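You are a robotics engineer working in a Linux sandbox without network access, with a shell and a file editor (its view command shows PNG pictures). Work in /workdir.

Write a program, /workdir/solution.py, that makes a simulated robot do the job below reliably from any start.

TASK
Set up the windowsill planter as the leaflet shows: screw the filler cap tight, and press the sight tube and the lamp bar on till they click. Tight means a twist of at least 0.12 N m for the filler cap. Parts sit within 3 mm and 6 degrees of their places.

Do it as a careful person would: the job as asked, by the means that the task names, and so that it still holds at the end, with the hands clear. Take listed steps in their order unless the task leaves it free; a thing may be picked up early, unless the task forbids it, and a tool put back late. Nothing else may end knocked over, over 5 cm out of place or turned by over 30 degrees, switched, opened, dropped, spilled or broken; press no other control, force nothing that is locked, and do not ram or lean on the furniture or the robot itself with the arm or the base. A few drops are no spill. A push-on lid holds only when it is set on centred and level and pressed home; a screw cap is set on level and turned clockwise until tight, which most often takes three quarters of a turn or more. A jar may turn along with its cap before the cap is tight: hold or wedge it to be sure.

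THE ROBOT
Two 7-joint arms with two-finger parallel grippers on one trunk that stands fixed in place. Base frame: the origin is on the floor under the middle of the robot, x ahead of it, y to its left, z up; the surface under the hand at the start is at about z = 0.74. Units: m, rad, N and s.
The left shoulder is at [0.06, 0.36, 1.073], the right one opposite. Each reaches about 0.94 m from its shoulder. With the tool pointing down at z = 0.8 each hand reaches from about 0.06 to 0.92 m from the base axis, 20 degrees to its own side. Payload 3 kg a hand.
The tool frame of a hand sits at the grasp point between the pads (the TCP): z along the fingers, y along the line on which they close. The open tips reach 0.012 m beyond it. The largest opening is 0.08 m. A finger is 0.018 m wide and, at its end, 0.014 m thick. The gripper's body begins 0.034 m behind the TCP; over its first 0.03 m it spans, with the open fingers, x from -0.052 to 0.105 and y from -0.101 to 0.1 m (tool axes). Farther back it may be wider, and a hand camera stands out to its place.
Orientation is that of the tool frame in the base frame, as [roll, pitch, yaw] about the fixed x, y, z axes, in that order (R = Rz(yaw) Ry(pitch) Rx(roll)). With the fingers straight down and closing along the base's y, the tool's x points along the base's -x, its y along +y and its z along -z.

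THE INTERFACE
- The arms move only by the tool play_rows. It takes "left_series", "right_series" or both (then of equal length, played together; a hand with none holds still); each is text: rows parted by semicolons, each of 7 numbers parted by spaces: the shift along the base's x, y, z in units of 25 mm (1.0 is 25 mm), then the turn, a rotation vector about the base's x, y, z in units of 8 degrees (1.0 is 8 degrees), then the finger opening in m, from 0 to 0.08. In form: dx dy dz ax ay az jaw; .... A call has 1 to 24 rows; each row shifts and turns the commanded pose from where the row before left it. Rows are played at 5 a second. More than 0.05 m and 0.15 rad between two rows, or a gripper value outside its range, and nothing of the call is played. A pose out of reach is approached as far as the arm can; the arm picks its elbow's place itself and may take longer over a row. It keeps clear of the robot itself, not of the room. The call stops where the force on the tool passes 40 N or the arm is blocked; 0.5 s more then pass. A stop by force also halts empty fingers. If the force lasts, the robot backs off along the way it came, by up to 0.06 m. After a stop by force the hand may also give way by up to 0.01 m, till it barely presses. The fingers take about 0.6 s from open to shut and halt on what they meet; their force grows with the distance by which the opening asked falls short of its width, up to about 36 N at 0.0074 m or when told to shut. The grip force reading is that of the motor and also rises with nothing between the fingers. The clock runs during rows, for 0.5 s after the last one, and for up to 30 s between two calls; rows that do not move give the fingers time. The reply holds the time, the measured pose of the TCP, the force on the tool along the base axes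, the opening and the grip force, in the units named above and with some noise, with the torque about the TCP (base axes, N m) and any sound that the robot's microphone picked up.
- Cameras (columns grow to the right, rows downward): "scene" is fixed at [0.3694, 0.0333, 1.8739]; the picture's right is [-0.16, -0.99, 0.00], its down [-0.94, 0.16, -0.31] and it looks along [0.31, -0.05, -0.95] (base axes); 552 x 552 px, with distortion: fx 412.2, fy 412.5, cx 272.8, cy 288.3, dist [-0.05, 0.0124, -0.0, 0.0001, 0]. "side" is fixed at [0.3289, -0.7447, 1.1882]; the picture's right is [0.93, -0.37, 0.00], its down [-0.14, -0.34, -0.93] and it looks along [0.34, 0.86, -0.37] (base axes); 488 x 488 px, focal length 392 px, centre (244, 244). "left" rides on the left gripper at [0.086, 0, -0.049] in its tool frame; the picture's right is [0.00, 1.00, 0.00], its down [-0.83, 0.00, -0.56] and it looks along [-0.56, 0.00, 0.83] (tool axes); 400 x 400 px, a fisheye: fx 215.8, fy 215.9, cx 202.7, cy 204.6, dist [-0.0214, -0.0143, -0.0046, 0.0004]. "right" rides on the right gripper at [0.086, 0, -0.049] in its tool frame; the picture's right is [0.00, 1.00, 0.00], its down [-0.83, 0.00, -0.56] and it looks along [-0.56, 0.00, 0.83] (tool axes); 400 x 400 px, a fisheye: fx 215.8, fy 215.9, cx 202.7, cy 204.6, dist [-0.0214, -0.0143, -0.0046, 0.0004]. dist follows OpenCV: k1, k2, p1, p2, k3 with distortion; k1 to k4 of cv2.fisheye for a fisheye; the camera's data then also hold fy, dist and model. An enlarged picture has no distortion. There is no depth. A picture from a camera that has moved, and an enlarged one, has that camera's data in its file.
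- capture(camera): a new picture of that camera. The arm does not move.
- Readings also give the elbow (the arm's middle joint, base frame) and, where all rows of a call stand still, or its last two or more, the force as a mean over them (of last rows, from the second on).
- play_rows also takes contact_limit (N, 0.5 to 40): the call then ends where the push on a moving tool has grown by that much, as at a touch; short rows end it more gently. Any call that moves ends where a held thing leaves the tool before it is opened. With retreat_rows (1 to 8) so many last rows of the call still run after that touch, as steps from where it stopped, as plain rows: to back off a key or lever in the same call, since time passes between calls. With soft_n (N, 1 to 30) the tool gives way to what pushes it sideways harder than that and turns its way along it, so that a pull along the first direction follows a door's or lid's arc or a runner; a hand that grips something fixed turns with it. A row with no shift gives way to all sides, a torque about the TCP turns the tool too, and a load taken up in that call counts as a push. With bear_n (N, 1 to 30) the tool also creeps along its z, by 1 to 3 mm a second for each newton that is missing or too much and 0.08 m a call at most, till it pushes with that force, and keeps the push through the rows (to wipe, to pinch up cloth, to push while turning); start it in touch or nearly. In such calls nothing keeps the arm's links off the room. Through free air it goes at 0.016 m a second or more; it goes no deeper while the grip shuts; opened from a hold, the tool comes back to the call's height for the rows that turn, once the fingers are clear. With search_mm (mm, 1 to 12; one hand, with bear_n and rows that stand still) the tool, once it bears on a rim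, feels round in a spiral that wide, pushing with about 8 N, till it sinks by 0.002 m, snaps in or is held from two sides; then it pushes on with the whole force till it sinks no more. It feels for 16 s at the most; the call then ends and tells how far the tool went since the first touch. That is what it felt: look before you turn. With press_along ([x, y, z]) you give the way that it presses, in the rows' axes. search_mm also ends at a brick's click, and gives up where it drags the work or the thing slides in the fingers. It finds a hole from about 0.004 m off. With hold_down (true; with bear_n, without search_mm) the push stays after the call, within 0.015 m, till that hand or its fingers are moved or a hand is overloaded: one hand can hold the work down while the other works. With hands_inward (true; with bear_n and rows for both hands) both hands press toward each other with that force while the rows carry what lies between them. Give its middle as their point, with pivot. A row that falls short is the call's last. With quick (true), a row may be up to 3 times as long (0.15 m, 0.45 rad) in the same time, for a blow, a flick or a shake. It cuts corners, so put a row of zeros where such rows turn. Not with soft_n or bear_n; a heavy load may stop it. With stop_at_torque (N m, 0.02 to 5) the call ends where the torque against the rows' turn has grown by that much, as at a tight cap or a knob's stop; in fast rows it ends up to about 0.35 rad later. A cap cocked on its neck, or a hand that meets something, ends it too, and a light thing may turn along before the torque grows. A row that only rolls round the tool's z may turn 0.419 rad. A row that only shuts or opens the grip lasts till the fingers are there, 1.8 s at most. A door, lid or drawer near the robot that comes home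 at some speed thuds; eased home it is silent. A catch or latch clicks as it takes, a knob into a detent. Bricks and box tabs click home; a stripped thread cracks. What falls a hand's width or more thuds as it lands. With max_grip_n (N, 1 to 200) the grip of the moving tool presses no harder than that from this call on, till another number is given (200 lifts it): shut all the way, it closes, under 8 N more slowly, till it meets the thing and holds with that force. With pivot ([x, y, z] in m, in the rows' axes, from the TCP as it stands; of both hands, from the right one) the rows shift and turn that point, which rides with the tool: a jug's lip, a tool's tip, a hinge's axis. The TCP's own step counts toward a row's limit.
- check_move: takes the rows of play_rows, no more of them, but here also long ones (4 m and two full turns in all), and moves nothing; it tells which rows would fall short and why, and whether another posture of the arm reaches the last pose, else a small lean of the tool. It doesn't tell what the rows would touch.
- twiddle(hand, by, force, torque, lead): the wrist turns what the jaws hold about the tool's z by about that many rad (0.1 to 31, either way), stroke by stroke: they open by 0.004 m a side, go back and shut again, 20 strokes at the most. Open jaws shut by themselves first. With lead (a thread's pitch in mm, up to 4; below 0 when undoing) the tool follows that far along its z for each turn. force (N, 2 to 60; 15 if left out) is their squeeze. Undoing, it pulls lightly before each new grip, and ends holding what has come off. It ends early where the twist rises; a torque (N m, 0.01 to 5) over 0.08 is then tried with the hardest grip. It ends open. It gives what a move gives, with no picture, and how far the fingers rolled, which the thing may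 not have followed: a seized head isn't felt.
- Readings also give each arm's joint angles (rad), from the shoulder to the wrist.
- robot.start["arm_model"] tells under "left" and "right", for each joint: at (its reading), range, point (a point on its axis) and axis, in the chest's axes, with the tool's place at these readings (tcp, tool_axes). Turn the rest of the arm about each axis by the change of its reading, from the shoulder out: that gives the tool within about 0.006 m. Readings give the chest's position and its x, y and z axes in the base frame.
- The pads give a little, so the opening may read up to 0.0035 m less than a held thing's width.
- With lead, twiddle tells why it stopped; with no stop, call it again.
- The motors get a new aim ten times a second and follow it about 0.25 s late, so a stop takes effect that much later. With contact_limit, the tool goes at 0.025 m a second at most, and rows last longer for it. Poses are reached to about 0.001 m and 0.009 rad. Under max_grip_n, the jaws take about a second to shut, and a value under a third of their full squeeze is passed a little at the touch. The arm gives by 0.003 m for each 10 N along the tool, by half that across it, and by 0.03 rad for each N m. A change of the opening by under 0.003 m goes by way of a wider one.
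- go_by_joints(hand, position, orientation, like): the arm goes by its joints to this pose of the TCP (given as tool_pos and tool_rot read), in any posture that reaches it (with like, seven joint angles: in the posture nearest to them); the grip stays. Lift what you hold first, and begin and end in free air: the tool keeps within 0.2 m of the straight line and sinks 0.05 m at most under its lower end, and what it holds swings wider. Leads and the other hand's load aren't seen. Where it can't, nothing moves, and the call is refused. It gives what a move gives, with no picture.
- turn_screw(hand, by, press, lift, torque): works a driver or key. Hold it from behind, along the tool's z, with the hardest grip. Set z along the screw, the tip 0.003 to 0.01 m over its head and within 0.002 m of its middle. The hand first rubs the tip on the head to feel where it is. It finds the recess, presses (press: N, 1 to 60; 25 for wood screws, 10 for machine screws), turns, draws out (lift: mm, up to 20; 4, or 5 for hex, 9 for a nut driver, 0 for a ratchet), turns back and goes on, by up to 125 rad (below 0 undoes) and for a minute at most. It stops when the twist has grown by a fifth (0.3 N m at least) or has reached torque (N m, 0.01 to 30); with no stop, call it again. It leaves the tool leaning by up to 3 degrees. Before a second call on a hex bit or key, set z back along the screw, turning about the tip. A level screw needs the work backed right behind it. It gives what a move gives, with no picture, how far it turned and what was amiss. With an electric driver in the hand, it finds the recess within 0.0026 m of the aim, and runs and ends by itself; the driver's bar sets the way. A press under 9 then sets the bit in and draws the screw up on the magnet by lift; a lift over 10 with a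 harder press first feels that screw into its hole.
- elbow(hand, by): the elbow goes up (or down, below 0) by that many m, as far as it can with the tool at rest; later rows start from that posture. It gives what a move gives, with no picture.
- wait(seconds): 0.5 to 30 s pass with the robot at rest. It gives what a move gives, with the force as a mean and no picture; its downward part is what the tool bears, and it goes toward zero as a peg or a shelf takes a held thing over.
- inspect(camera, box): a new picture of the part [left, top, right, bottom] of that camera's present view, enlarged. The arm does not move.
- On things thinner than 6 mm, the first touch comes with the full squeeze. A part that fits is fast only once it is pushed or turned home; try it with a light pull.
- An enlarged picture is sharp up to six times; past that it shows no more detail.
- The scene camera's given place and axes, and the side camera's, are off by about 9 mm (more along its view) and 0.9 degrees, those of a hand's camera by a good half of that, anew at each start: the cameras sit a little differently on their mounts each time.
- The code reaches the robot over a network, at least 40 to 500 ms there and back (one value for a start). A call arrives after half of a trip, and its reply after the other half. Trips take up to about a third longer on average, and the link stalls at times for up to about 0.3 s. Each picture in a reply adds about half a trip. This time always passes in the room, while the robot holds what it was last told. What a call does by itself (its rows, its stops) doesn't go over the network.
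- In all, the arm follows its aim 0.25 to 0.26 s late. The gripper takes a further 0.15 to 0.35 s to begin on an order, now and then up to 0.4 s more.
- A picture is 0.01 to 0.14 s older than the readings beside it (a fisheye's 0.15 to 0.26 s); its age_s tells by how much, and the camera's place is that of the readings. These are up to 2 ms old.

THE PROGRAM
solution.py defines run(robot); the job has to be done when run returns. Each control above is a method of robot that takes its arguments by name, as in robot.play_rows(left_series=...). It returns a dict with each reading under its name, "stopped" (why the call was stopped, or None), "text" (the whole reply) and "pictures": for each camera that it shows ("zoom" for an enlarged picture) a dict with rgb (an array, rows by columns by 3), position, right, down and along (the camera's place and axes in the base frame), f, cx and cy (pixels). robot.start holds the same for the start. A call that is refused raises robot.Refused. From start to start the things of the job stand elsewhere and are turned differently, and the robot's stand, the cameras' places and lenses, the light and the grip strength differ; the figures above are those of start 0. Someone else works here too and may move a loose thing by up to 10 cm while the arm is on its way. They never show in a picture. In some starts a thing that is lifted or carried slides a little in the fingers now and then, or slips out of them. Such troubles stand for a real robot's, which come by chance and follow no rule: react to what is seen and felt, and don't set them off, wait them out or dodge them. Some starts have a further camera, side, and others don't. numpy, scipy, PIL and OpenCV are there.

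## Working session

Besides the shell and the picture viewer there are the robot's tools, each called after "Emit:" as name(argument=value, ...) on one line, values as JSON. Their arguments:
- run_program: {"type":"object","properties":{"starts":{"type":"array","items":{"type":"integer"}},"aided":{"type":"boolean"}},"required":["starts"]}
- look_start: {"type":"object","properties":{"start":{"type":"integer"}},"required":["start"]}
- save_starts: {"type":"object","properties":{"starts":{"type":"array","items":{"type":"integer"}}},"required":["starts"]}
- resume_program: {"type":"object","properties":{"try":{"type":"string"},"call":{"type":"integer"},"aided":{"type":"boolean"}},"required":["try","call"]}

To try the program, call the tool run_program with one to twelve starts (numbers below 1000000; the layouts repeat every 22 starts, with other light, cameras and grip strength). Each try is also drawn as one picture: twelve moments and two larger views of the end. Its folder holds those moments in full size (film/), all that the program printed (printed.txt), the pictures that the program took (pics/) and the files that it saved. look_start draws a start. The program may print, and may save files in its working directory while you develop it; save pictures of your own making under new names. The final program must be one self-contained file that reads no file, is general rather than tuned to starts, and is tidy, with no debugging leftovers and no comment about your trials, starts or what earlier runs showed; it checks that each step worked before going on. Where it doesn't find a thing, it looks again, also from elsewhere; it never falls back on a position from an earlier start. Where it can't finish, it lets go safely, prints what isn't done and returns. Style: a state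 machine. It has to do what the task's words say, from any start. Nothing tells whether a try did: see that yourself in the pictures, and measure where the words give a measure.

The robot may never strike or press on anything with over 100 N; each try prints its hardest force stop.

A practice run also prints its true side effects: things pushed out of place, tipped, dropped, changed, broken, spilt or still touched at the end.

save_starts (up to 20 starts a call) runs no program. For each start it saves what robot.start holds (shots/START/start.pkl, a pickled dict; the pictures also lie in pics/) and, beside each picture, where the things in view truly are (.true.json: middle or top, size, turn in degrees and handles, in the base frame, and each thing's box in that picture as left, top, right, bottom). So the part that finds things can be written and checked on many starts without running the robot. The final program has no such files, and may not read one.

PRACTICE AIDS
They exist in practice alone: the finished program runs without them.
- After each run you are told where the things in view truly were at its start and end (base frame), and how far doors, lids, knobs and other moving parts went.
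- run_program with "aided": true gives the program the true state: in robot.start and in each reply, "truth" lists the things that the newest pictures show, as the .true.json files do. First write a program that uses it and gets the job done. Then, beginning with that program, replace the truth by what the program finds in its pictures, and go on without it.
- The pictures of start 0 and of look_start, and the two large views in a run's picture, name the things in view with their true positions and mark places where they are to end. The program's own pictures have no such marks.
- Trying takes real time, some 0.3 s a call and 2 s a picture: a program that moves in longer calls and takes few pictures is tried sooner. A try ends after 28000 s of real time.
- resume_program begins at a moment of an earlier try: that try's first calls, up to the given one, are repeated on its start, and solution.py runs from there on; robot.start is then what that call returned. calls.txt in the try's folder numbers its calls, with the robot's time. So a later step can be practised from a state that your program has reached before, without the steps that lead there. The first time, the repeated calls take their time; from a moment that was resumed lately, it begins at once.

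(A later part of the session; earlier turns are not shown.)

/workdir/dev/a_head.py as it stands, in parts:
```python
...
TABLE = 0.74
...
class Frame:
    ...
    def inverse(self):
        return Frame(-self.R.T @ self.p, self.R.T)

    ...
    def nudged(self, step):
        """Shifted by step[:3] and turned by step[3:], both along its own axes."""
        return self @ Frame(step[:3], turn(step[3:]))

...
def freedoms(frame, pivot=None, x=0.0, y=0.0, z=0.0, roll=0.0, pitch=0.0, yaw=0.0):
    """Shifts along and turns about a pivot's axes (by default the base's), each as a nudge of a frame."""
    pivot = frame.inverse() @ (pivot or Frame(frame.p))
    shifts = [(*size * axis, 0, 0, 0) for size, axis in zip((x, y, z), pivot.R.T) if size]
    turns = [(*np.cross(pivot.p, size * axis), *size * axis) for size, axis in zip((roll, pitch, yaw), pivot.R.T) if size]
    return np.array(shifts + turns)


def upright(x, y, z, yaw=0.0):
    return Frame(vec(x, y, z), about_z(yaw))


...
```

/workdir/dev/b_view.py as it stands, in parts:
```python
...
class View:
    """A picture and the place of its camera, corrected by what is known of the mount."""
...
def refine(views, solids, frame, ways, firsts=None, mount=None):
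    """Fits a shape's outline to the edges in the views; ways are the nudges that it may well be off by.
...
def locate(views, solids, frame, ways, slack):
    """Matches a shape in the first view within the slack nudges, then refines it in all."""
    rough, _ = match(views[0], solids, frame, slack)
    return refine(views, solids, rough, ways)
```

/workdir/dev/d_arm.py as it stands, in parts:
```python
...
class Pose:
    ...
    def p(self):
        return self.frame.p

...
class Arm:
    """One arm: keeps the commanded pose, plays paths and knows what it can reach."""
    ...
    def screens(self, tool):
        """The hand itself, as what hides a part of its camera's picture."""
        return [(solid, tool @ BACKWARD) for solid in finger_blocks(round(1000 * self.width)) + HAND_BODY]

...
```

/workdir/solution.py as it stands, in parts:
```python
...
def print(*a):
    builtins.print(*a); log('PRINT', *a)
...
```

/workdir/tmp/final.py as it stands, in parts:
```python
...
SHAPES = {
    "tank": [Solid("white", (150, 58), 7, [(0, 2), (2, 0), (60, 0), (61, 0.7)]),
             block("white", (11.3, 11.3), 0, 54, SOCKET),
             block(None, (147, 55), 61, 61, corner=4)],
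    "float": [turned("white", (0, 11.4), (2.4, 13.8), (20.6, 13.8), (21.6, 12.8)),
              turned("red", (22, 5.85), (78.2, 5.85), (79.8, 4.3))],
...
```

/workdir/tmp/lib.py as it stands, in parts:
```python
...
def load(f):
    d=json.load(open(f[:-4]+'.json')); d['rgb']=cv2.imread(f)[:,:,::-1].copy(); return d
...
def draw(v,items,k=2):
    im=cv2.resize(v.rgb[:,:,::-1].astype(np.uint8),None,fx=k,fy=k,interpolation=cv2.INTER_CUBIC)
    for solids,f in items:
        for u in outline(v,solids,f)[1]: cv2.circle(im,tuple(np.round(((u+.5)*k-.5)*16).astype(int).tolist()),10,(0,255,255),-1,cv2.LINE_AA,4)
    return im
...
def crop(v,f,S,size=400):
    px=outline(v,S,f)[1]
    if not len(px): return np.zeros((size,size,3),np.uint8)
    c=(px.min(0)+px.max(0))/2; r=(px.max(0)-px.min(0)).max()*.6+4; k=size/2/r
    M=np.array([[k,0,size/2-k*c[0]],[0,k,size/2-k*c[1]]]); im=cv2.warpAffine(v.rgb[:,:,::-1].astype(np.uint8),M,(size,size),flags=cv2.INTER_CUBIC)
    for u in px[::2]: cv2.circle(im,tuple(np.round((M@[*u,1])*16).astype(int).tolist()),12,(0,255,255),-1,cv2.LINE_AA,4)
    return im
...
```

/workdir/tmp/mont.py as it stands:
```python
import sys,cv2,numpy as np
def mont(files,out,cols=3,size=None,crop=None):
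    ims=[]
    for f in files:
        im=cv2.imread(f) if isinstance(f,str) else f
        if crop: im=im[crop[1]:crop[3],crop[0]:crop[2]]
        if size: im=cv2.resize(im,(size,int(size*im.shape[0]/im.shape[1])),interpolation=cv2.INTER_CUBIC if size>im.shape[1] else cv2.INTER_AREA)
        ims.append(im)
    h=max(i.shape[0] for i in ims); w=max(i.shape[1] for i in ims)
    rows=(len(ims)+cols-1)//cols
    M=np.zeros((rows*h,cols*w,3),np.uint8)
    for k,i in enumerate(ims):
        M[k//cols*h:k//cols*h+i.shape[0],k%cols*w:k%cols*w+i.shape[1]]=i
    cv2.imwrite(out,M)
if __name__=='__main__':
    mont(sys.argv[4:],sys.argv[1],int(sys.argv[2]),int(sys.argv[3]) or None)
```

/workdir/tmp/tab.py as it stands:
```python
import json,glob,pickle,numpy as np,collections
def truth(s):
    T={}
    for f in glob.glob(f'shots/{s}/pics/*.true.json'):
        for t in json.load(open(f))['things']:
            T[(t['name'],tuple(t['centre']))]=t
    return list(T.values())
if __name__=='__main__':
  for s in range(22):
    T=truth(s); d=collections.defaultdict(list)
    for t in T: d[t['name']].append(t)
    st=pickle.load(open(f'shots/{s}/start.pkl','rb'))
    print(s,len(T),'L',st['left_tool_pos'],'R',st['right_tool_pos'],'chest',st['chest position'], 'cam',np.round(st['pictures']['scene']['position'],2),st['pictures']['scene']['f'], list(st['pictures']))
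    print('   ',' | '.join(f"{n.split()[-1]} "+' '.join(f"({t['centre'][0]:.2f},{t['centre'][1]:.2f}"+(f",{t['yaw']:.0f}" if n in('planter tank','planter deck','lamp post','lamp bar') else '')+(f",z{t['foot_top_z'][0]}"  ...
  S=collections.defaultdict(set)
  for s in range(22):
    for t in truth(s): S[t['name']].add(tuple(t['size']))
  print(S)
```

```bash
cd /workdir; cat runs/021_start1/log.txt | cut -c1-190
```

```text
survey t=0 #0 cpu 1 float
  found leaf(0.83,0.14) yell(0.66,0.46) blue(0.65,-0.18) wall(1.02,0.00) deck(0.66,0.52) bar(0.64,-0.24) pot(0.77,0.20) pot(0.76,0.40) pot(0.67,0.36) floa(0.47,0.30) cap(0.44,0.17) dome(0.78
calibrate t=7 #9 cpu 10 float
   fit calibrate    tank     #[11] sup 0.98 n[171] moved [ 4.8 -4.4 -6.9] err [10.5  5.2 -6. ] tilt 1.8/0 yaw 1.2
   fit calibrate    tank     #[13] sup 0.96 n[167] moved [ 4.7 -8.9 -7.7] err [10.5  0.6 -6.9] tilt 1.7/0 yaw 1.3
   fit calibrate    tank     #[15] sup 0.98 n[170] moved [ -2.6 -19.2  -6.4] err [ 3.8 -9.2 -5.8] tilt 0.7/0 yaw 0.8
   fit calibrate    tank     #[17] sup 0.91 n[178] moved [ 7.4  0.2 -5.3] err [13.4  9.8 -4.6] tilt 1.2/0 yaw 1.6
   fit calibrate    tank     #[19] sup 0.99 n[166] moved [ 1.7 -0.7 -6.3] err [ 7.9  9.  -5.6] tilt 0.9/0 yaw 1.0
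   fit calibrate    tank     #[21] sup 0.98 n[168] moved [-12.    0.9  -5.1] err [-5.6 10.5 -4.5] tilt 0.6/0 yaw 1.0
   fit calibrate    tank     #[23] sup 0.99 n[173] moved [-18.6 -11.2  -6.4] err [-11.8  -1.5  -5.9] tilt 0.3/0 yaw 1.0
  mount right [  3.5  -4.6 -10.6   4.2  -2.6  12.6] drift [14.2 -5.6  0. ] err [-1.1  0.   0.5] tilt 0.0/0 yaw 0.2
calibrate t=49 #23 cpu 13 float
   fit calibrate    tank     #[27] sup 0.88 n[173] moved [-3.  -8.7 12.5] err [-3.1  8.8 13.4] tilt 2.2/0 yaw 0.7
   fit calibrate    tank     #[29] sup 0.92 n[171] moved [ -8.6 -18.    9.5] err [-8.5 -0.7 10.3] tilt 2.2/0 yaw 1.1
   fit calibrate    tank     #[31] sup 0.76 n[121] moved [-4.8  0.6  2.7] err [-3.7 18.6  3. ] tilt 0.5/0 yaw 0.5
   fit calibrate    tank     #[33] sup 0.92 n[175] moved [ 3.  -0.6  7.7] err [ 3.  17.1  8.6] tilt 1.8/0 yaw 0.2
   fit calibrate    tank     #[35] sup 0.67 n[173] moved [  2.5 -12.5   1.8] err [3.1 5.5 2.4] tilt 0.4/0 yaw 0.3
   fit calibrate    tank     #[37] sup 0.96 n[136] moved [ 12.7 -16.4   9.8] err [13.2  1.5 10.5] tilt 0.8/0 yaw 0.7
   fit calibrate    tank     #[39] sup 0.88 n[175] moved [  3.6 -25.8  10.3] err [ 4.4 -7.2 10.9] tilt 1.0/0 yaw 0.5
  mount left [ -7.3   1.1  16.8   7.1 -11.2  -4.5] drift [14.2 -5.6  0. ] err [-0.4  0.5  0.5] tilt 0.0/0 yaw 0.3
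calibrate t=88 #39 cpu 17 float
  mount left [ -7.3   1.1  16.8   7.1 -11.2  -4.5] drift [14.2 -5.6  0. ] err [-0.4  0.5  0.5] tilt 0.0/0 yaw 0.3
choose t=88 #39 cpu 17 float
  plan float left worth 3.14 at 0.482,0.290 h -0.17 lean -0.00 -> h -1.60 
   fit refresh      float    #[42] sup 0.99 n[140] moved [ 0.2 -2.3 -0.3] err [-0.3 -0.4  1.6] tilt 0.0/0
   fit refresh      cap      #[42] sup 0.90 n[71] moved [ 0.3 -1.2 -0.9] err [-0.5 -0.1  1.1] tilt 0.0/0
  plan float left worth 3.14 at 0.482,0.288 h -0.17 lean -0.00 -> h -1.60 
pick t=97 #42 cpu 17 float
   fit pick         float    #[44, 42] sup 0.98 n[246, 141] moved [-0.4 -0.1  1. ] err [-0.6 -0.5  2.6] tilt 0.0/0
  width 11.3
align t=114 #55 cpu 17 float
   fit measure_tank tank     #[57] sup 0.93 n[114] moved [ 0.8 -1.8  0.4] err [ 0.4 -1.3  0.9] tilt 0.0/0 yaw 0.3
   fit see_held     float    #[59] sup 0.90 n[176] moved [-0.2 -0.6 -0.9] err [-0.4 -1.4  1.6] tilt 0.9/1
   fit measure_tank tank     #[57, 59] sup 0.91 n[114, 115] moved [-0.  -0.   0.5] err [ 0.3 -1.3  1. ] tilt 0.0/0 yaw 0.3
     #66 stopped in row 3 (left hand): the force on the tool changed by as much as was asked; the commanded pose now li   F [-0.1  0.3 -0.1] z0.8151
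  sink short 1.5 try 0 off [-0.3  0.4] F [-0.1  0.3 -0.1]
   fit see_seated   float    #[69] sup 0.83 n[263] moved [-0.4  0.3  2.4] err [-0.7 -0.2  2.8] tilt 0.5/0
choose t=137 #69 cpu 18 deck
  plan deck left worth 3.14 at 0.670,0.514 h -0.01 lean -0.00 -> h -1.60 
   fit refresh      deck     #[71] sup 0.88 n[166] moved [-4.7 -1.3  3.8] err [-1.5  0.1  5.3] tilt 0.0/0 yaw 0.0
   fit refresh      pot      #[71] sup 1.00 n[69] moved [-1.4 -2.  -1.2] err [ 1.3 -1.2 -2.9] tilt 0.0/0
   fit refresh      pot      #[71] sup 0.88 n[76] moved [-2.7 -4.2  0.8] err [-0.6 -0.5 -1. ] tilt 0.0/0
  plan deck left worth 3.14 at 0.666,0.513 h 0.00 lean -0.00 -> h -1.60 
pick t=142 #71 cpu 19 deck
   fit pick         deck     #[73, 71] sup 0.76 n[122, 166] moved [ 0.  -0.1  0.1] err [-1.5  0.   5.4] tilt 0.0/0 yaw 0.0
  width 11.4
align t=162 #86 cpu 20 deck
   fit measure_tank tank     #[88] sup 0.86 n[43] moved [ 1.  -0.3  0. ] err [ 1.3 -1.8  0.5] tilt 0.0/0 yaw -0.2
   fit see_held     deck     #[90] sup 0.97 n[91] moved [-0.3 -1.8  0.4] err [-1.2 -0.7  5.2] tilt 0.7/0 yaw 0.2
   fit measure_tank tank     #[88, 90] sup 0.86 n[43, 0] moved [-0.  0.  0.] err [ 1.3 -1.8  0.5] tilt 0.0/0 yaw -0.2
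     #94 stopped in row 10 (left hand): the force on the tool changed by as much as was asked; the commanded pose now l   F [-0.1 -0.7 -0.5] z0.8284
     #95 stopped in row 5 (left hand): the force on the tool changed by as much as was asked; the commanded pose now li   F [0.3 0.8 0.6] z0.8223
     #96 stopped in row 2 (left hand): the force on the tool changed by as much as was asked; the commanded pose now li   F [-0.5  1.1  1.6] z0.8223
  sink short 2.7 try 0 off [-1.   0.7] F [-0.5  1.1  1.6]
align t=181 #97 cpu 21 deck
   fit measure_tank tank     #[99] sup 0.82 n[44] moved [1. 0. 0.] err [ 1.4 -0.8  0.5] tilt 0.0/0 yaw -0.5
   fit see_held     deck     #[101] sup 0.97 n[90] moved [-0.  -0.  -0.6] err [-1.1 -0.3  5.1] tilt 1.1/1 yaw 0.3
   fit measure_tank tank     #[99, 101] sup 0.86 n[44, 0] moved [ 0. -0. -0.] err [ 1.4 -0.9  0.5] tilt 0.0/0 yaw -0.5
     #107 stopped in row 10 (left hand): the force on the tool changed by as much as was asked; the commanded pose now l   F [-0.1 -0.5 -1.2] z0.8283
     #108 stopped in row 3 (left hand): the force on the tool changed by as much as was asked; the commanded pose now li   F [-0.5 -0.8 -1. ] z0.8281
  sink short 8.1 try 1 off [ 0.4 -0.6] F [-0.5 -0.8 -1. ]
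align t=198 #109 cpu 21 deck
   fit measure_tank tank     #[111] sup 0.85 n[46] moved [ 0.4  1.1 -0.5] err [ 1.8  0.2 -0. ] tilt 0.0/0 yaw -0.5
   fit see_held     deck     #[113] sup 0.98 n[90] moved [-0.1  0.4 -0.3] err [-1.6 -0.7  5.9] tilt 0.4/0 yaw 0.3
   fit measure_tank tank     #[111, 113] sup 0.87 n[46, 0] moved [ 0.1 -0.  -0.7] err [ 1.9  0.2 -0.2] tilt 0.0/0 yaw -0.5
     #119 stopped in row 5 (left hand): the force on the tool changed by as much as was asked; the commanded pose now li   F [ 0.3 -0.1 -2.4] z0.8396
     #120 stopped in row 9 (left hand): the force on the tool changed by as much as was asked; the commanded pose now li   F [-0.3 -0.2 -2.2] z0.8271
     #121 stopped in row 2 (left hand): the force on the tool changed by as much as was asked; the commanded pose now li   F [-1.  -0.1  0.5] z0.8277
  sink short 8.5 try 2 off [-0.4 -0.9] F [-1.  -0.1  0.5]
align t=216 #122 cpu 22 deck
   fit measure_tank tank     #[124] sup 0.86 n[43] moved [ 1.3  0.1 -0.7] err [ 2.2  0.4 -0.2] tilt 0.0/0 yaw -0.3
   fit see_held     deck     #[126] sup 0.97 n[89] moved [-0.5  0.8  0.9] err [-1.6 -1.   5.6] tilt 2.8/3 yaw 0.6
   fit measure_tank tank     #[124, 126] sup 0.93 n[44, 0] moved [-1.1 -0.6  0.7] err [ 1.  -0.2  1.2] tilt 0.0/0 yaw -0.3
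     #132 stopped in row 13 (left hand): the force on the tool changed by as much as was asked; the commanded pose now l   F [-0.1 -0.5  0.4] z0.8223
  sink short 1.7 try 3 off [ 0.1 -1. ] F [-0.1 -0.5  0.4]
   fit see_seated   deck     #[135] sup 0.94 n[121] moved [-0.3 -0.3  1.2] err [-1.1 -0.3  5.4] tilt 1.0/0 yaw -0.3
choose t=234 #135 cpu 23 cap
  plan cap left worth 3.20 at 0.460,0.166 h -0.52 lean -0.00 -> h -0.56 
   fit refresh      cap      #[137] sup 0.91 n[99] moved [ 0.2 -0.5  0.3] err [-0.3 -0.6  1.4] tilt 0.0/0
   fit refresh      dome     #[137] sup 0.83 n[143] moved [ 3.5 -4.2 -2.1] err [ 0.5 -2.8  0.2] tilt 0.0/0
   fit refresh      seedling #[137] sup 0.94 n[32] moved [ 0.  -1.   0.3] err [-1.6  1.7  2.3] tilt 0.0/0
   fit refresh      tube     #[137] sup 0.71 n[63] moved [-4.2 -0.1  5. ] err [-4.3  1.2  7. ] tilt 0.0/0
  plan cap left worth 3.20 at 0.460,0.165 h -0.52 lean -0.00 -> h -0.56 
pick t=238 #137 cpu 24 cap
   fit pick         cap      #[139, 137] sup 0.92 n[266, 100] moved [-0.7  0.6  1.6] err [-0.9 -0.1  3. ] tilt 0.0/0
  width 34.1
align t=257 #151 cpu 25 cap
   fit measure_tank tank     #[153] sup 0.88 n[86] moved [-0.3 -0.7  2.4] err [-0.3 -1.   2.9] tilt 0.0/0 yaw -0.4
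   fit see_held     cap      #[155] sup 1.00 n[171] moved [ 0.7 -1.5 -0.2] err [ 0.8 -1.2  2.5] tilt 0.5/0
   fit measure_tank tank     #[153, 155] sup 0.87 n[86, 5] moved [ 0.  -0.   2.4] err [-0.3 -1.   2.9] tilt 0.0/0 yaw -0.4
     #161 stopped in row 6 (left hand): the force on the tool changed by as much as was asked; the commanded pose now li   F [0.3 0.1 1.6] z0.8319
  sink short 0.2 try 0 off [ 0.9 -0.1] F [0.3 0.1 1.6]
   fit see_seated   cap      #[164] sup 0.98 n[266] moved [-3.6 -4.8  0.8] err [-1.1  0.2  2.9] tilt 0.3/0
PRINT the cap is not seen at its seat
tighten t=276 #164 cpu 26 tube
   fit measure_tank tank     #[166] sup 0.74 n[78] moved [-1.6 -4.3  0.9] err [-0.9 -0.4  1.4] tilt 0.0/0 yaw 0.3
     #238 stopped in row 7 (left hand): the torque grew by the amount asked; the commanded pose is now the measured one   F [ 1.3 -0.4 -0.4] z0.8230
  snug True by 0.028 F [-0.4  1.7 14.9] Mz 0.28 z 0.8228
   fit see_seated   cap      #[253] sup 1.00 n[266] moved [-0.1 -1.6  2.1] err [-0.  -0.9  3. ] tilt 0.0/0
choose t=461 #253 cpu 28 tube
  plan tube left worth 3.19 at 0.518,0.082 h -0.70 lean -0.00 -> h -0.22 
   fit refresh      dome     #[255] sup 0.77 n[187] moved [-1.   1.3  0.8] err [-0.5 -1.5  1. ] tilt 0.0/0
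   fit refresh      dome     #[255] sup 0.79 n[130] moved [ 1.1 -7.9 -4. ] err [-2.  -5.2 -1.7] tilt 0.0/0
   fit refresh      seedling #[255] sup 0.89 n[92] moved [ 0.7 -2.  -1. ] err [-0.8 -0.2  1.3] tilt 0.0/0
   fit refresh      tube     #[255] sup 0.87 n[108] moved [ 3.9 -1.9 -4.5] err [-0.4 -0.6  2.4] tilt 0.0/0
  plan tube left worth 2.87 at 0.522,0.080 h -0.70 lean -0.00 -> h -0.22 
pick t=465 #255 cpu 29 tube
   fit pick         tube     #[257, 255] sup 0.96 n[264, 108] moved [ 0.1 -0.2  0.2] err [-0.3 -0.9  2.7] tilt 0.0/0
  width 29.4
align t=485 #270 cpu 29 tube
   fit measure_tank tank     #[272] sup 0.84 n[92] moved [12.9 -4.1 -0.2] err [-0.1 -1.8  0.3] tilt 0.0/0 yaw -0.4
   fit see_held     tube     #[274] sup 0.97 n[170] moved [-0.3 -1.5  0.3] err [ 0.6 -1.   2.3] tilt 2.4/0
   fit measure_tank tank     #[272, 274] sup 0.84 n[90, 23] moved [-0.2  0.8  0.5] err [-0.3 -1.   1. ] tilt 0.0/0 yaw -0.5
     #280 stopped in row 9 (left hand): the force on the tool changed by as much as was asked; the commanded pose now li   F [-0.3  0.1 -0.3] z0.8555
     #281 stopped in row 6 (left hand): the force on the tool changed by as much as was asked; the commanded pose now li snap  F [1.  0.3 1.1] z0.8487
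     #282 stopped in row 3 (left hand): the force on the tool changed by as much as was asked; the commanded pose now li   F [ 1.5 -0.1  1.6] z0.8484
  sink short 2.6 try 0 off [ 0.3 -0.7] F [ 1.5 -0.1  1.6]
   fit see_seated   tube     #[288] sup 1.00 n[264] moved [-1.   1.3  1.9] err [-0.  -1.2  2.4] tilt 0.4/0
choose t=510 #288 cpu 31 pot
  plan pot left worth 3.13 at 0.786,0.192 h 0.00 lean -0.00 -> h -0.50 
   fit refresh      pot      #[290] sup 1.00 n[132] moved [-0.2 -1.4 -0. ] err [-0.9 -0.2  2.2] tilt 0.0/0
   fit refresh      pot      #[290] sup 1.00 n[55] moved [-0.8  2.8  4.7] err [0.5 1.7 1.8] tilt 0.0/0
   fit refresh      pot      #[290] sup 0.79 n[72] moved [0.5 0.9 4.4] err [-0.1  0.3  3.5] tilt 0.0/0
  plan pot left worth 3.13 at 0.786,0.191 h 0.00 lean -0.00 -> h -0.50 
pick t=513 #290 cpu 31 pot
   fit pick         pot      #[292, 290] sup 0.99 n[148, 131] moved [ 0.  -0.1  0.6] err [-0.9 -0.3  2.8] tilt 0.0/0
  width 45.5
align t=531 #303 cpu 31 pot
   fit measure_tank tank     #[305] sup 0.82 n[89] moved [0.3 1.3 1.1] err [-0.1  0.3  1.6] tilt 0.0/0 yaw -0.4
   fit see_held     pot      #[307] sup 0.91 n[125] moved [ 1.4 -0.9 -1.7] err [ 0.4 -1.7  1.7] tilt 0.7/0
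   fit measure_tank tank     #[305, 307] sup 0.83 n[88, 24] moved [-0.1 -0.   1.4] err [-0.1  0.3  1.9] tilt 0.0/0 yaw -0.4
     #313 stopped in row 17 (left hand): the force on the tool changed by as much as was asked; the commanded pose now l   F [1.2 0.3 1. ] z0.8215
  sink short -0.4 try 0 off [ 0.  -0.3] F [1.2 0.3 1. ]
   fit see_seated   pot      #[316] sup 1.00 n[266] moved [-1.4  0.8  0.9] err [-0.4 -0.1  2.6] tilt 0.4/0
choose t=551 #316 cpu 33 pot
  plan pot left worth 2.91 at 0.771,0.393 h 0.00 lean 0.25 -> h -1.19 
   fit refresh      pot      #[318] sup 1.00 n[130] moved [-0.3 -2.2  1.1] err [ 0.3 -0.5  2.9] tilt 0.0/0
   fit refresh      pot      #[318] sup 0.97 n[145] moved [ 1.1 -1.1 -0. ] err [ 1.  -0.7  3.4] tilt 0.0/0
  plan pot left worth 2.91 at 0.770,0.390 h -0.00 lean 0.25 -> h -1.19 
pick t=556 #318 cpu 34 pot
   fit pick         pot      #[320, 318] sup 1.00 n[144, 129] moved [-0.  -0.  -0.3] err [ 0.2 -0.6  2.6] tilt 0.0/0
  width 45.6
align t=576 #333 cpu 34 pot
   fit measure_tank tank     #[335] sup 0.74 n[93] moved [-0.8  0.4  1.3] err [-0.9  0.7  1.8] tilt 0.0/0 yaw -0.3
   fit see_held     pot      #[337] sup 0.88 n[123] moved [-0.2 -1.8 -3.3] err [ 0.3 -2.2 -0.4] tilt 0.6/0
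   fit measure_tank tank     #[335, 337] sup 0.72 n[94, 20] moved [-0.1 -0.   1.1] err [-1.1  0.6  1.6] tilt 0.0/0 yaw -0.3
  sink short -1.4 try 0 off [0.2 0. ] F [-0.3 -1.3  0.4]
   fit see_seated   pot      #[344] sup 0.96 n[266] moved [-0.1  1.7  0.8] err [-0.9 -0.7  2.2] tilt 0.4/0
choose t=595 #344 cpu 36 pot
  plan pot left worth 3.15 at 0.680,0.348 h -0.70 lean -0.00 -> h -1.37 
   fit refresh      pot      #[346] sup 0.93 n[132] moved [-2.1  1.  -1.1] err [-1.1  0.2  2.3] tilt 0.0/0
  plan pot left worth 3.15 at 0.678,0.349 h -0.70 lean -0.00 -> h -1.37 
pick t=600 #346 cpu 36 pot
   fit pick         pot      #[348, 346] sup 0.88 n[149, 134] moved [ 0.2 -0.3  0.6] err [-1.  -0.1  2.9] tilt 0.0/0
  width 45.1
align t=619 #361 cpu 37 pot
   fit measure_tank tank     #[363] sup 0.64 n[66] moved [0.7 1.4 2. ] err [-0.4  0.9  2.5] tilt 0.0/0 yaw -0.5
   fit see_held     pot      #[365] sup 0.88 n[122] moved [-0.5 -1.8 -1.5] err [-0.2 -1.3  1.5] tilt 2.0/0
   fit measure_tank tank     #[363, 365] sup 0.68 n[66, 19] moved [-0.1 -0.   2.2] err [-0.5  0.9  2.7] tilt 0.0/0 yaw -0.5
WATCHDOG   File "solution.py", line 1404, in sink
    arm.go(arm.aim.level(goal.p[2] - 0.003), speed=0.012, contact_limit=self.how.push)
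  File "solution.py", line 777, in go
    return self.play(poses[1:] + poses[-1:] * rest, **options)
  File "solution.py", line 764, in play
    self.reply = self.robot.play_rows(**{self.name + "_series": rows}, **options)
  File "solution.py", line 1564, in call
    r = getattr(self._r, name)(**k); self.n += 1; self.t = r.get('time_s', self.t)
    nap()
  File "solution.py", line 1557, in _late
    log('WATCHDOG', ''.join(traceback.format_stack()[-8:])); os._exit(3)
```

View /workdir/runs/021_start1/film.png

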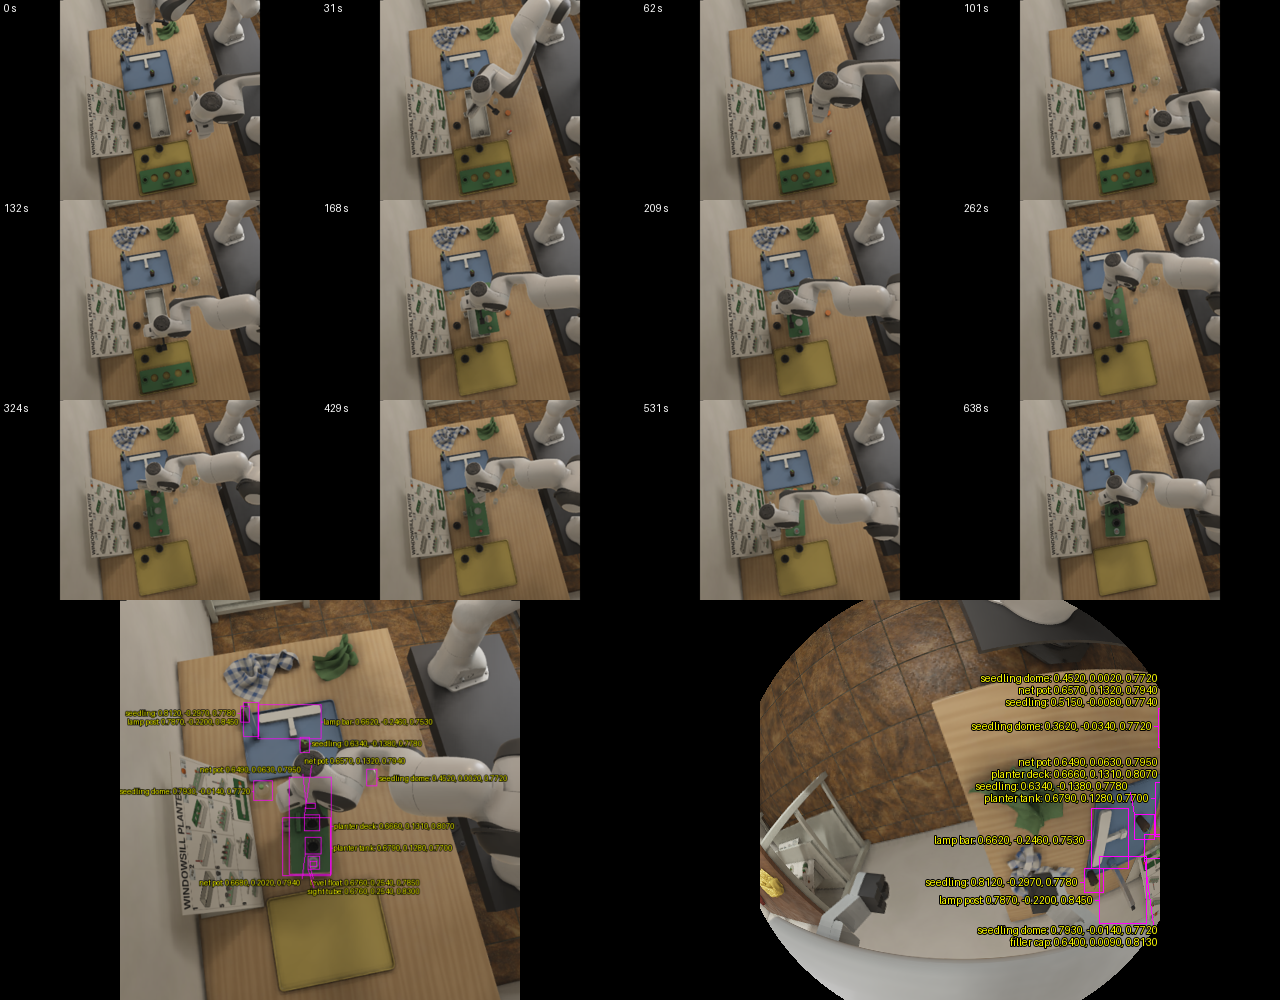

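```bash
cd /workdir/runs/021_start1; head -5 calls.txt | cut -c1-200; ls -l --time-style=full-iso pics | head -5; python3 - <<'E'
import os,glob,re
fs=sorted(glob.glob('pics/*.png'))
t0=os.path.getmtime(fs[0])
print([(os.path.basename(f)[:3],round(os.path.getmtime(f)-t0)) for f in fs])
E
stat -c '%y %n' log.txt solution.py film.png; sed -n 165,200p calls.txt | cut -c1-110
```

```text
1 3.3 s play_rows
2 7.0 s play_rows
3 7.1 s capture
4 7.4 s inspect
5 7.6 s inspect
total 14932
-rw-r--r-- 1 agent agent    272 1970-01-01 00:00:00.000000000 +0000 000_left.json
-rw-r--r-- 1 agent agent 207104 1970-01-01 00:00:00.000000000 +0000 000_left.png
-rw-r--r-- 1 agent agent    273 1970-01-01 00:00:00.000000000 +0000 000_right.json
-rw-r--r-- 1 agent agent 187357 1970-01-01 00:00:00.000000000 +0000 000_right.png
[('000', 0), ('000', 0), ('000', 0), ('000', 0), ('004', 0), ('005', 0), ('006', 0), ('007', 0), ('008', 0), ('009', 0), ('010', 0), ('013', 0), ('015', 0), ('018', 0), ('020', 0), ('023', 0), ('026', 0), ('028', 0), ('034', 0), ('036', 0), ('039', 0), ('041', 0), ('044', 0), ('047', 0), ('049', 0), ('053', 0), ('055', 0), ('071', 0), ('074', 0), ('085', 0), ('088', 0), ('090', 0), ('108', 0), ('110', 0), ('120', 0), ('123', 0), ('134', 0), ('136', 0), ('148', 0), ('151', 0), ('161', 0), ('163', 0), ('165', 0), ('181', 0), ('183', 0), ('193', 0), ('195', 0), ('291', 0), ('293', 0), ('295', 0), ('311', 0), ('313', 0), ('328', 0), ('330', 0), ('332', 0), ('346', 0), ('348', 0), ('357', 0), ('359', 0), ('361', 0), ('377', 0), ('379', 0), ('387', 0), ('389', 0), ('391', 0), ('407', 0), ('409', 0)]
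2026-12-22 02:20:51.354155740 +0000 log.txt
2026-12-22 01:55:49.190453163 +0000 solution.py
1970-01-01 00:00:00.000000000 +0000 film.png
165 282.4 s play_rows
166 282.5 s capture
167 284.3 s play_rows
168 286.2 s play_rows
169 287.0 s play_rows
170 288.1 s play_rows
171 289.1 s play_rows
172 290.2 s play_rows
173 291.3 s play_rows
174 292.5 s play_rows
175 294.4 s play_rows
176 295.5 s play_rows
177 296.6 s play_rows
178 302.1 s play_rows
179 307.6 s play_rows
180 313.0 s play_rows
181 314.1 s play_rows
182 315.1 s play_rows
183 316.4 s play_rows
184 321.9 s play_rows
185 324.0 s play_rows
186 325.0 s play_rows
187 326.1 s play_rows
188 327.2 s play_rows
189 329.1 s play_rows
190 330.2 s play_rows
191 331.3 s play_rows
192 336.7 s play_rows
193 342.2 s play_rows
194 347.6 s play_rows
195 348.7 s play_rows
196 349.8 s play_rows
197 350.9 s play_rows
198 352.1 s play_rows
199 357.6 s play_rows
200 359.7 s play_rows
```

```bash
cd /workdir; export OMP_NUM_THREADS=1; cat > tmp/t_cal2.py <<'E'
exec(open('/workdir/tmp/lib.py').read())
class Rb: pass
rb=Rb(); rb.start=pickle.load(open('shots/1/start.pkl','rb'))
def fit_mount(views, solids, frame, rounds=(0.03,0.005,0.003)):
    mount=np.zeros(6)
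    for slack in rounds:
        fits=[locate([v],solids,frame,freedoms(frame,None,.01,.01,.01,.02,.02,.05),freedoms(frame,x=slack,y=slack,z=slack/2,yaw=2*slack)) for v in views]
        good=[i for i,(f,s) in enumerate(fits) if s>.75]
        frame,support=refine([views[i] for i in good],solids,upright(*frame.p[:2],TABLE,frame.yaw),freedoms(frame,x=.02,y=.02,yaw=.05),[fits[i][0] for i in good],mount)
        for v in views: v.camera=v.given.nudged(mount)
        print(' ',[round(s,2) for f,s in fits],[round(1000*(f.p[2]-TABLE),1) for f,s in fits],mount*1000,frame.p*1000,'%.2f'%np.degrees(frame.yaw),'%.2f'%support)
    return mount,frame
for h in ('right','left'):
    a=Arm(rb,h); V=[]
    for f in sorted(glob.glob(f'runs/021_start1/pics/*_{h}.png'))[1:8]:
        v=View(load(f)); v.screens=a.screens(v.given@a.eye.inverse()); V.append(v)
    t=time.time(); m,f=fit_mount(V,SHAPES['tank'],upright(.664-.0126+.003,.136-.004,TABLE,np.radians(-91))); print(time.time()-t)
mont([draw(v,[(SHAPES['tank'],f)],1) for v in V],'tmp/m1.png',4)
E
timeout 300 python3 tmp/t_cal2.py
```

```text
  [0.97, 0.95, 0.98, 0.91, 0.99, 0.98, 0.91] [np.float64(-6.9), np.float64(-7.7), np.float64(-6.4), np.float64(-5.4), np.float64(-6.3), np.float64(-5.1), np.float64(-3.5)] [  3.52  -4.58 -10.65   4.19  -2.61  12.56] [650.23 136.41 740.  ] -91.76 0.94
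  [0.98, 0.96, 0.98, 0.91, 0.99, 0.99, 0.99] [np.float64(-1.7), np.float64(-1.9), np.float64(-0.5), np.float64(-3.3), np.float64(-0.7), np.float64(0.4), np.float64(0.3)] [  3.52  -4.59 -10.65   4.15  -2.61  12.55] [650.23 136.41 740.  ] -91.76 0.94
  [0.98, 0.96, 0.98, 0.91, 0.99, 0.98, 0.99] [np.float64(-1.8), np.float64(-1.9), np.float64(-0.5), np.float64(-3.4), np.float64(-0.7), np.float64(0.4), np.float64(0.3)] [  3.52  -4.59 -10.65   4.16  -2.6   12.54] [650.23 136.41 740.  ] -91.76 0.94
5.062148809432983
  [0.95, 0.94, 0.64, 0.81, 0.85, 0.96, 0.87] [np.float64(12.9), np.float64(10.5), np.float64(7.7), np.float64(10.8), np.float64(17.2), np.float64(9.9), np.float64(14.5)] [ -5.54   3.    15.71   9.34 -15.52  -4.29] [652.41 136.75 740.  ] -91.81 0.83
  [0.95, 0.95, 0.94, 0.82, 0.9, 0.98, 0.99] [np.float64(-0.4), np.float64(-0.0), np.float64(2.1), np.float64(-2.0), np.float64(4.2), np.float64(4.0), np.float64(3.8)] [ -5.55  -1.62  19.09  -2.44 -16.65  -8.  ] [650.94 135.7  740.  ] -91.51 0.86
  [0.95, 0.94, 0.99, 0.82, 0.9, 0.98, 0.99] [np.float64(-3.5), np.float64(-2.8), np.float64(-0.2), np.float64(-3.4), np.float64(-0.8), np.float64(0.4), np.float64(0.1)] [ -5.55  -1.63  19.09  -2.46 -16.63  -8.02] [650.94 135.7  740.  ] -91.51 0.86
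3.6876699924468994
```

```bash
cd /workdir; export OMP_NUM_THREADS=1; cat >> tmp/t_cal2.py <<'E'
mont([crop(v,f,SHAPES['tank'],500) for v in (V[0],V[3],V[2],V[6])],'tmp/m1.png',2)
E
timeout 300 python3 tmp/t_cal2.py >/dev/null
```

```text
(no output)
```

View /workdir/tmp/m1.png

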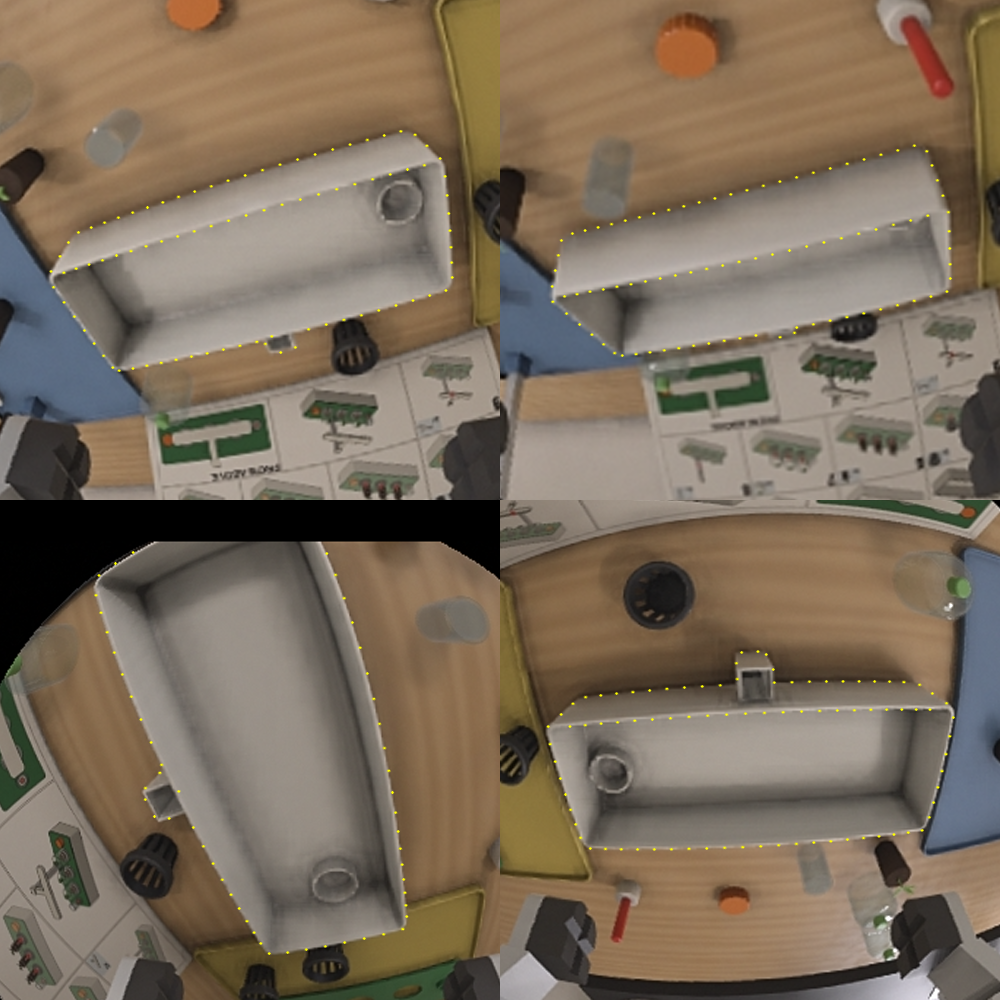

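```bash
cd /workdir; ls runs/021_start1/pics/*.png | sed -n 38,52p | tr '\n' ' '; P=runs/021_start1/pics; python3 tmp/mont.py tmp/m1.png 2 500 $P/181_left.png $P/183_zoom.png $P/193_zoom.png $P/195_left.png
```

```text
runs/021_start1/pics/136_left.png runs/021_start1/pics/148_left.png runs/021_start1/pics/151_left.png runs/021_start1/pics/161_left.png runs/021_start1/pics/163_left.png runs/021_start1/pics/165_zoom.png runs/021_start1/pics/181_left.png runs/021_start1/pics/183_zoom.png runs/021_start1/pics/193_zoom.png runs/021_start1/pics/195_left.png runs/021_start1/pics/291_zoom.png runs/021_start1/pics/293_left.png runs/021_start1/pics/295_zoom.png runs/021_start1/pics/311_left.png runs/021_start1/pics/313_zoom.png 
```

View /workdir/tmp/m1.png

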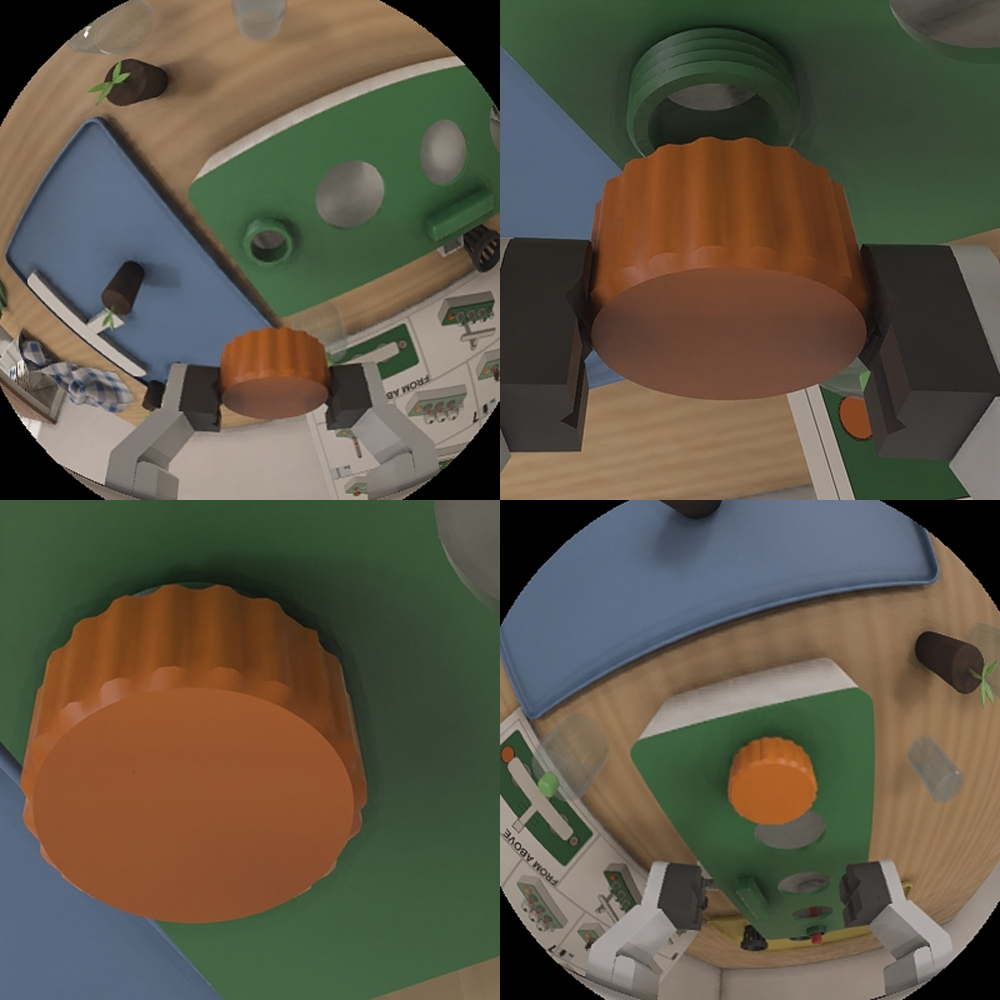

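```bash
cd /workdir; P=runs/021_start1/pics; ls $P/*.png | sed -n 28,37p | tr '\n' ' '; python3 tmp/mont.py tmp/m1.png 3 400 $P/088_left.png $P/090_left.png $P/108_left.png $P/110_left.png $P/161_left.png $P/407_left.png
```

```text
runs/021_start1/pics/071_left.png runs/021_start1/pics/074_zoom.png runs/021_start1/pics/085_zoom.png runs/021_start1/pics/088_left.png runs/021_start1/pics/090_left.png runs/021_start1/pics/108_left.png runs/021_start1/pics/110_left.png runs/021_start1/pics/120_left.png runs/021_start1/pics/123_left.png runs/021_start1/pics/134_left.png 
```

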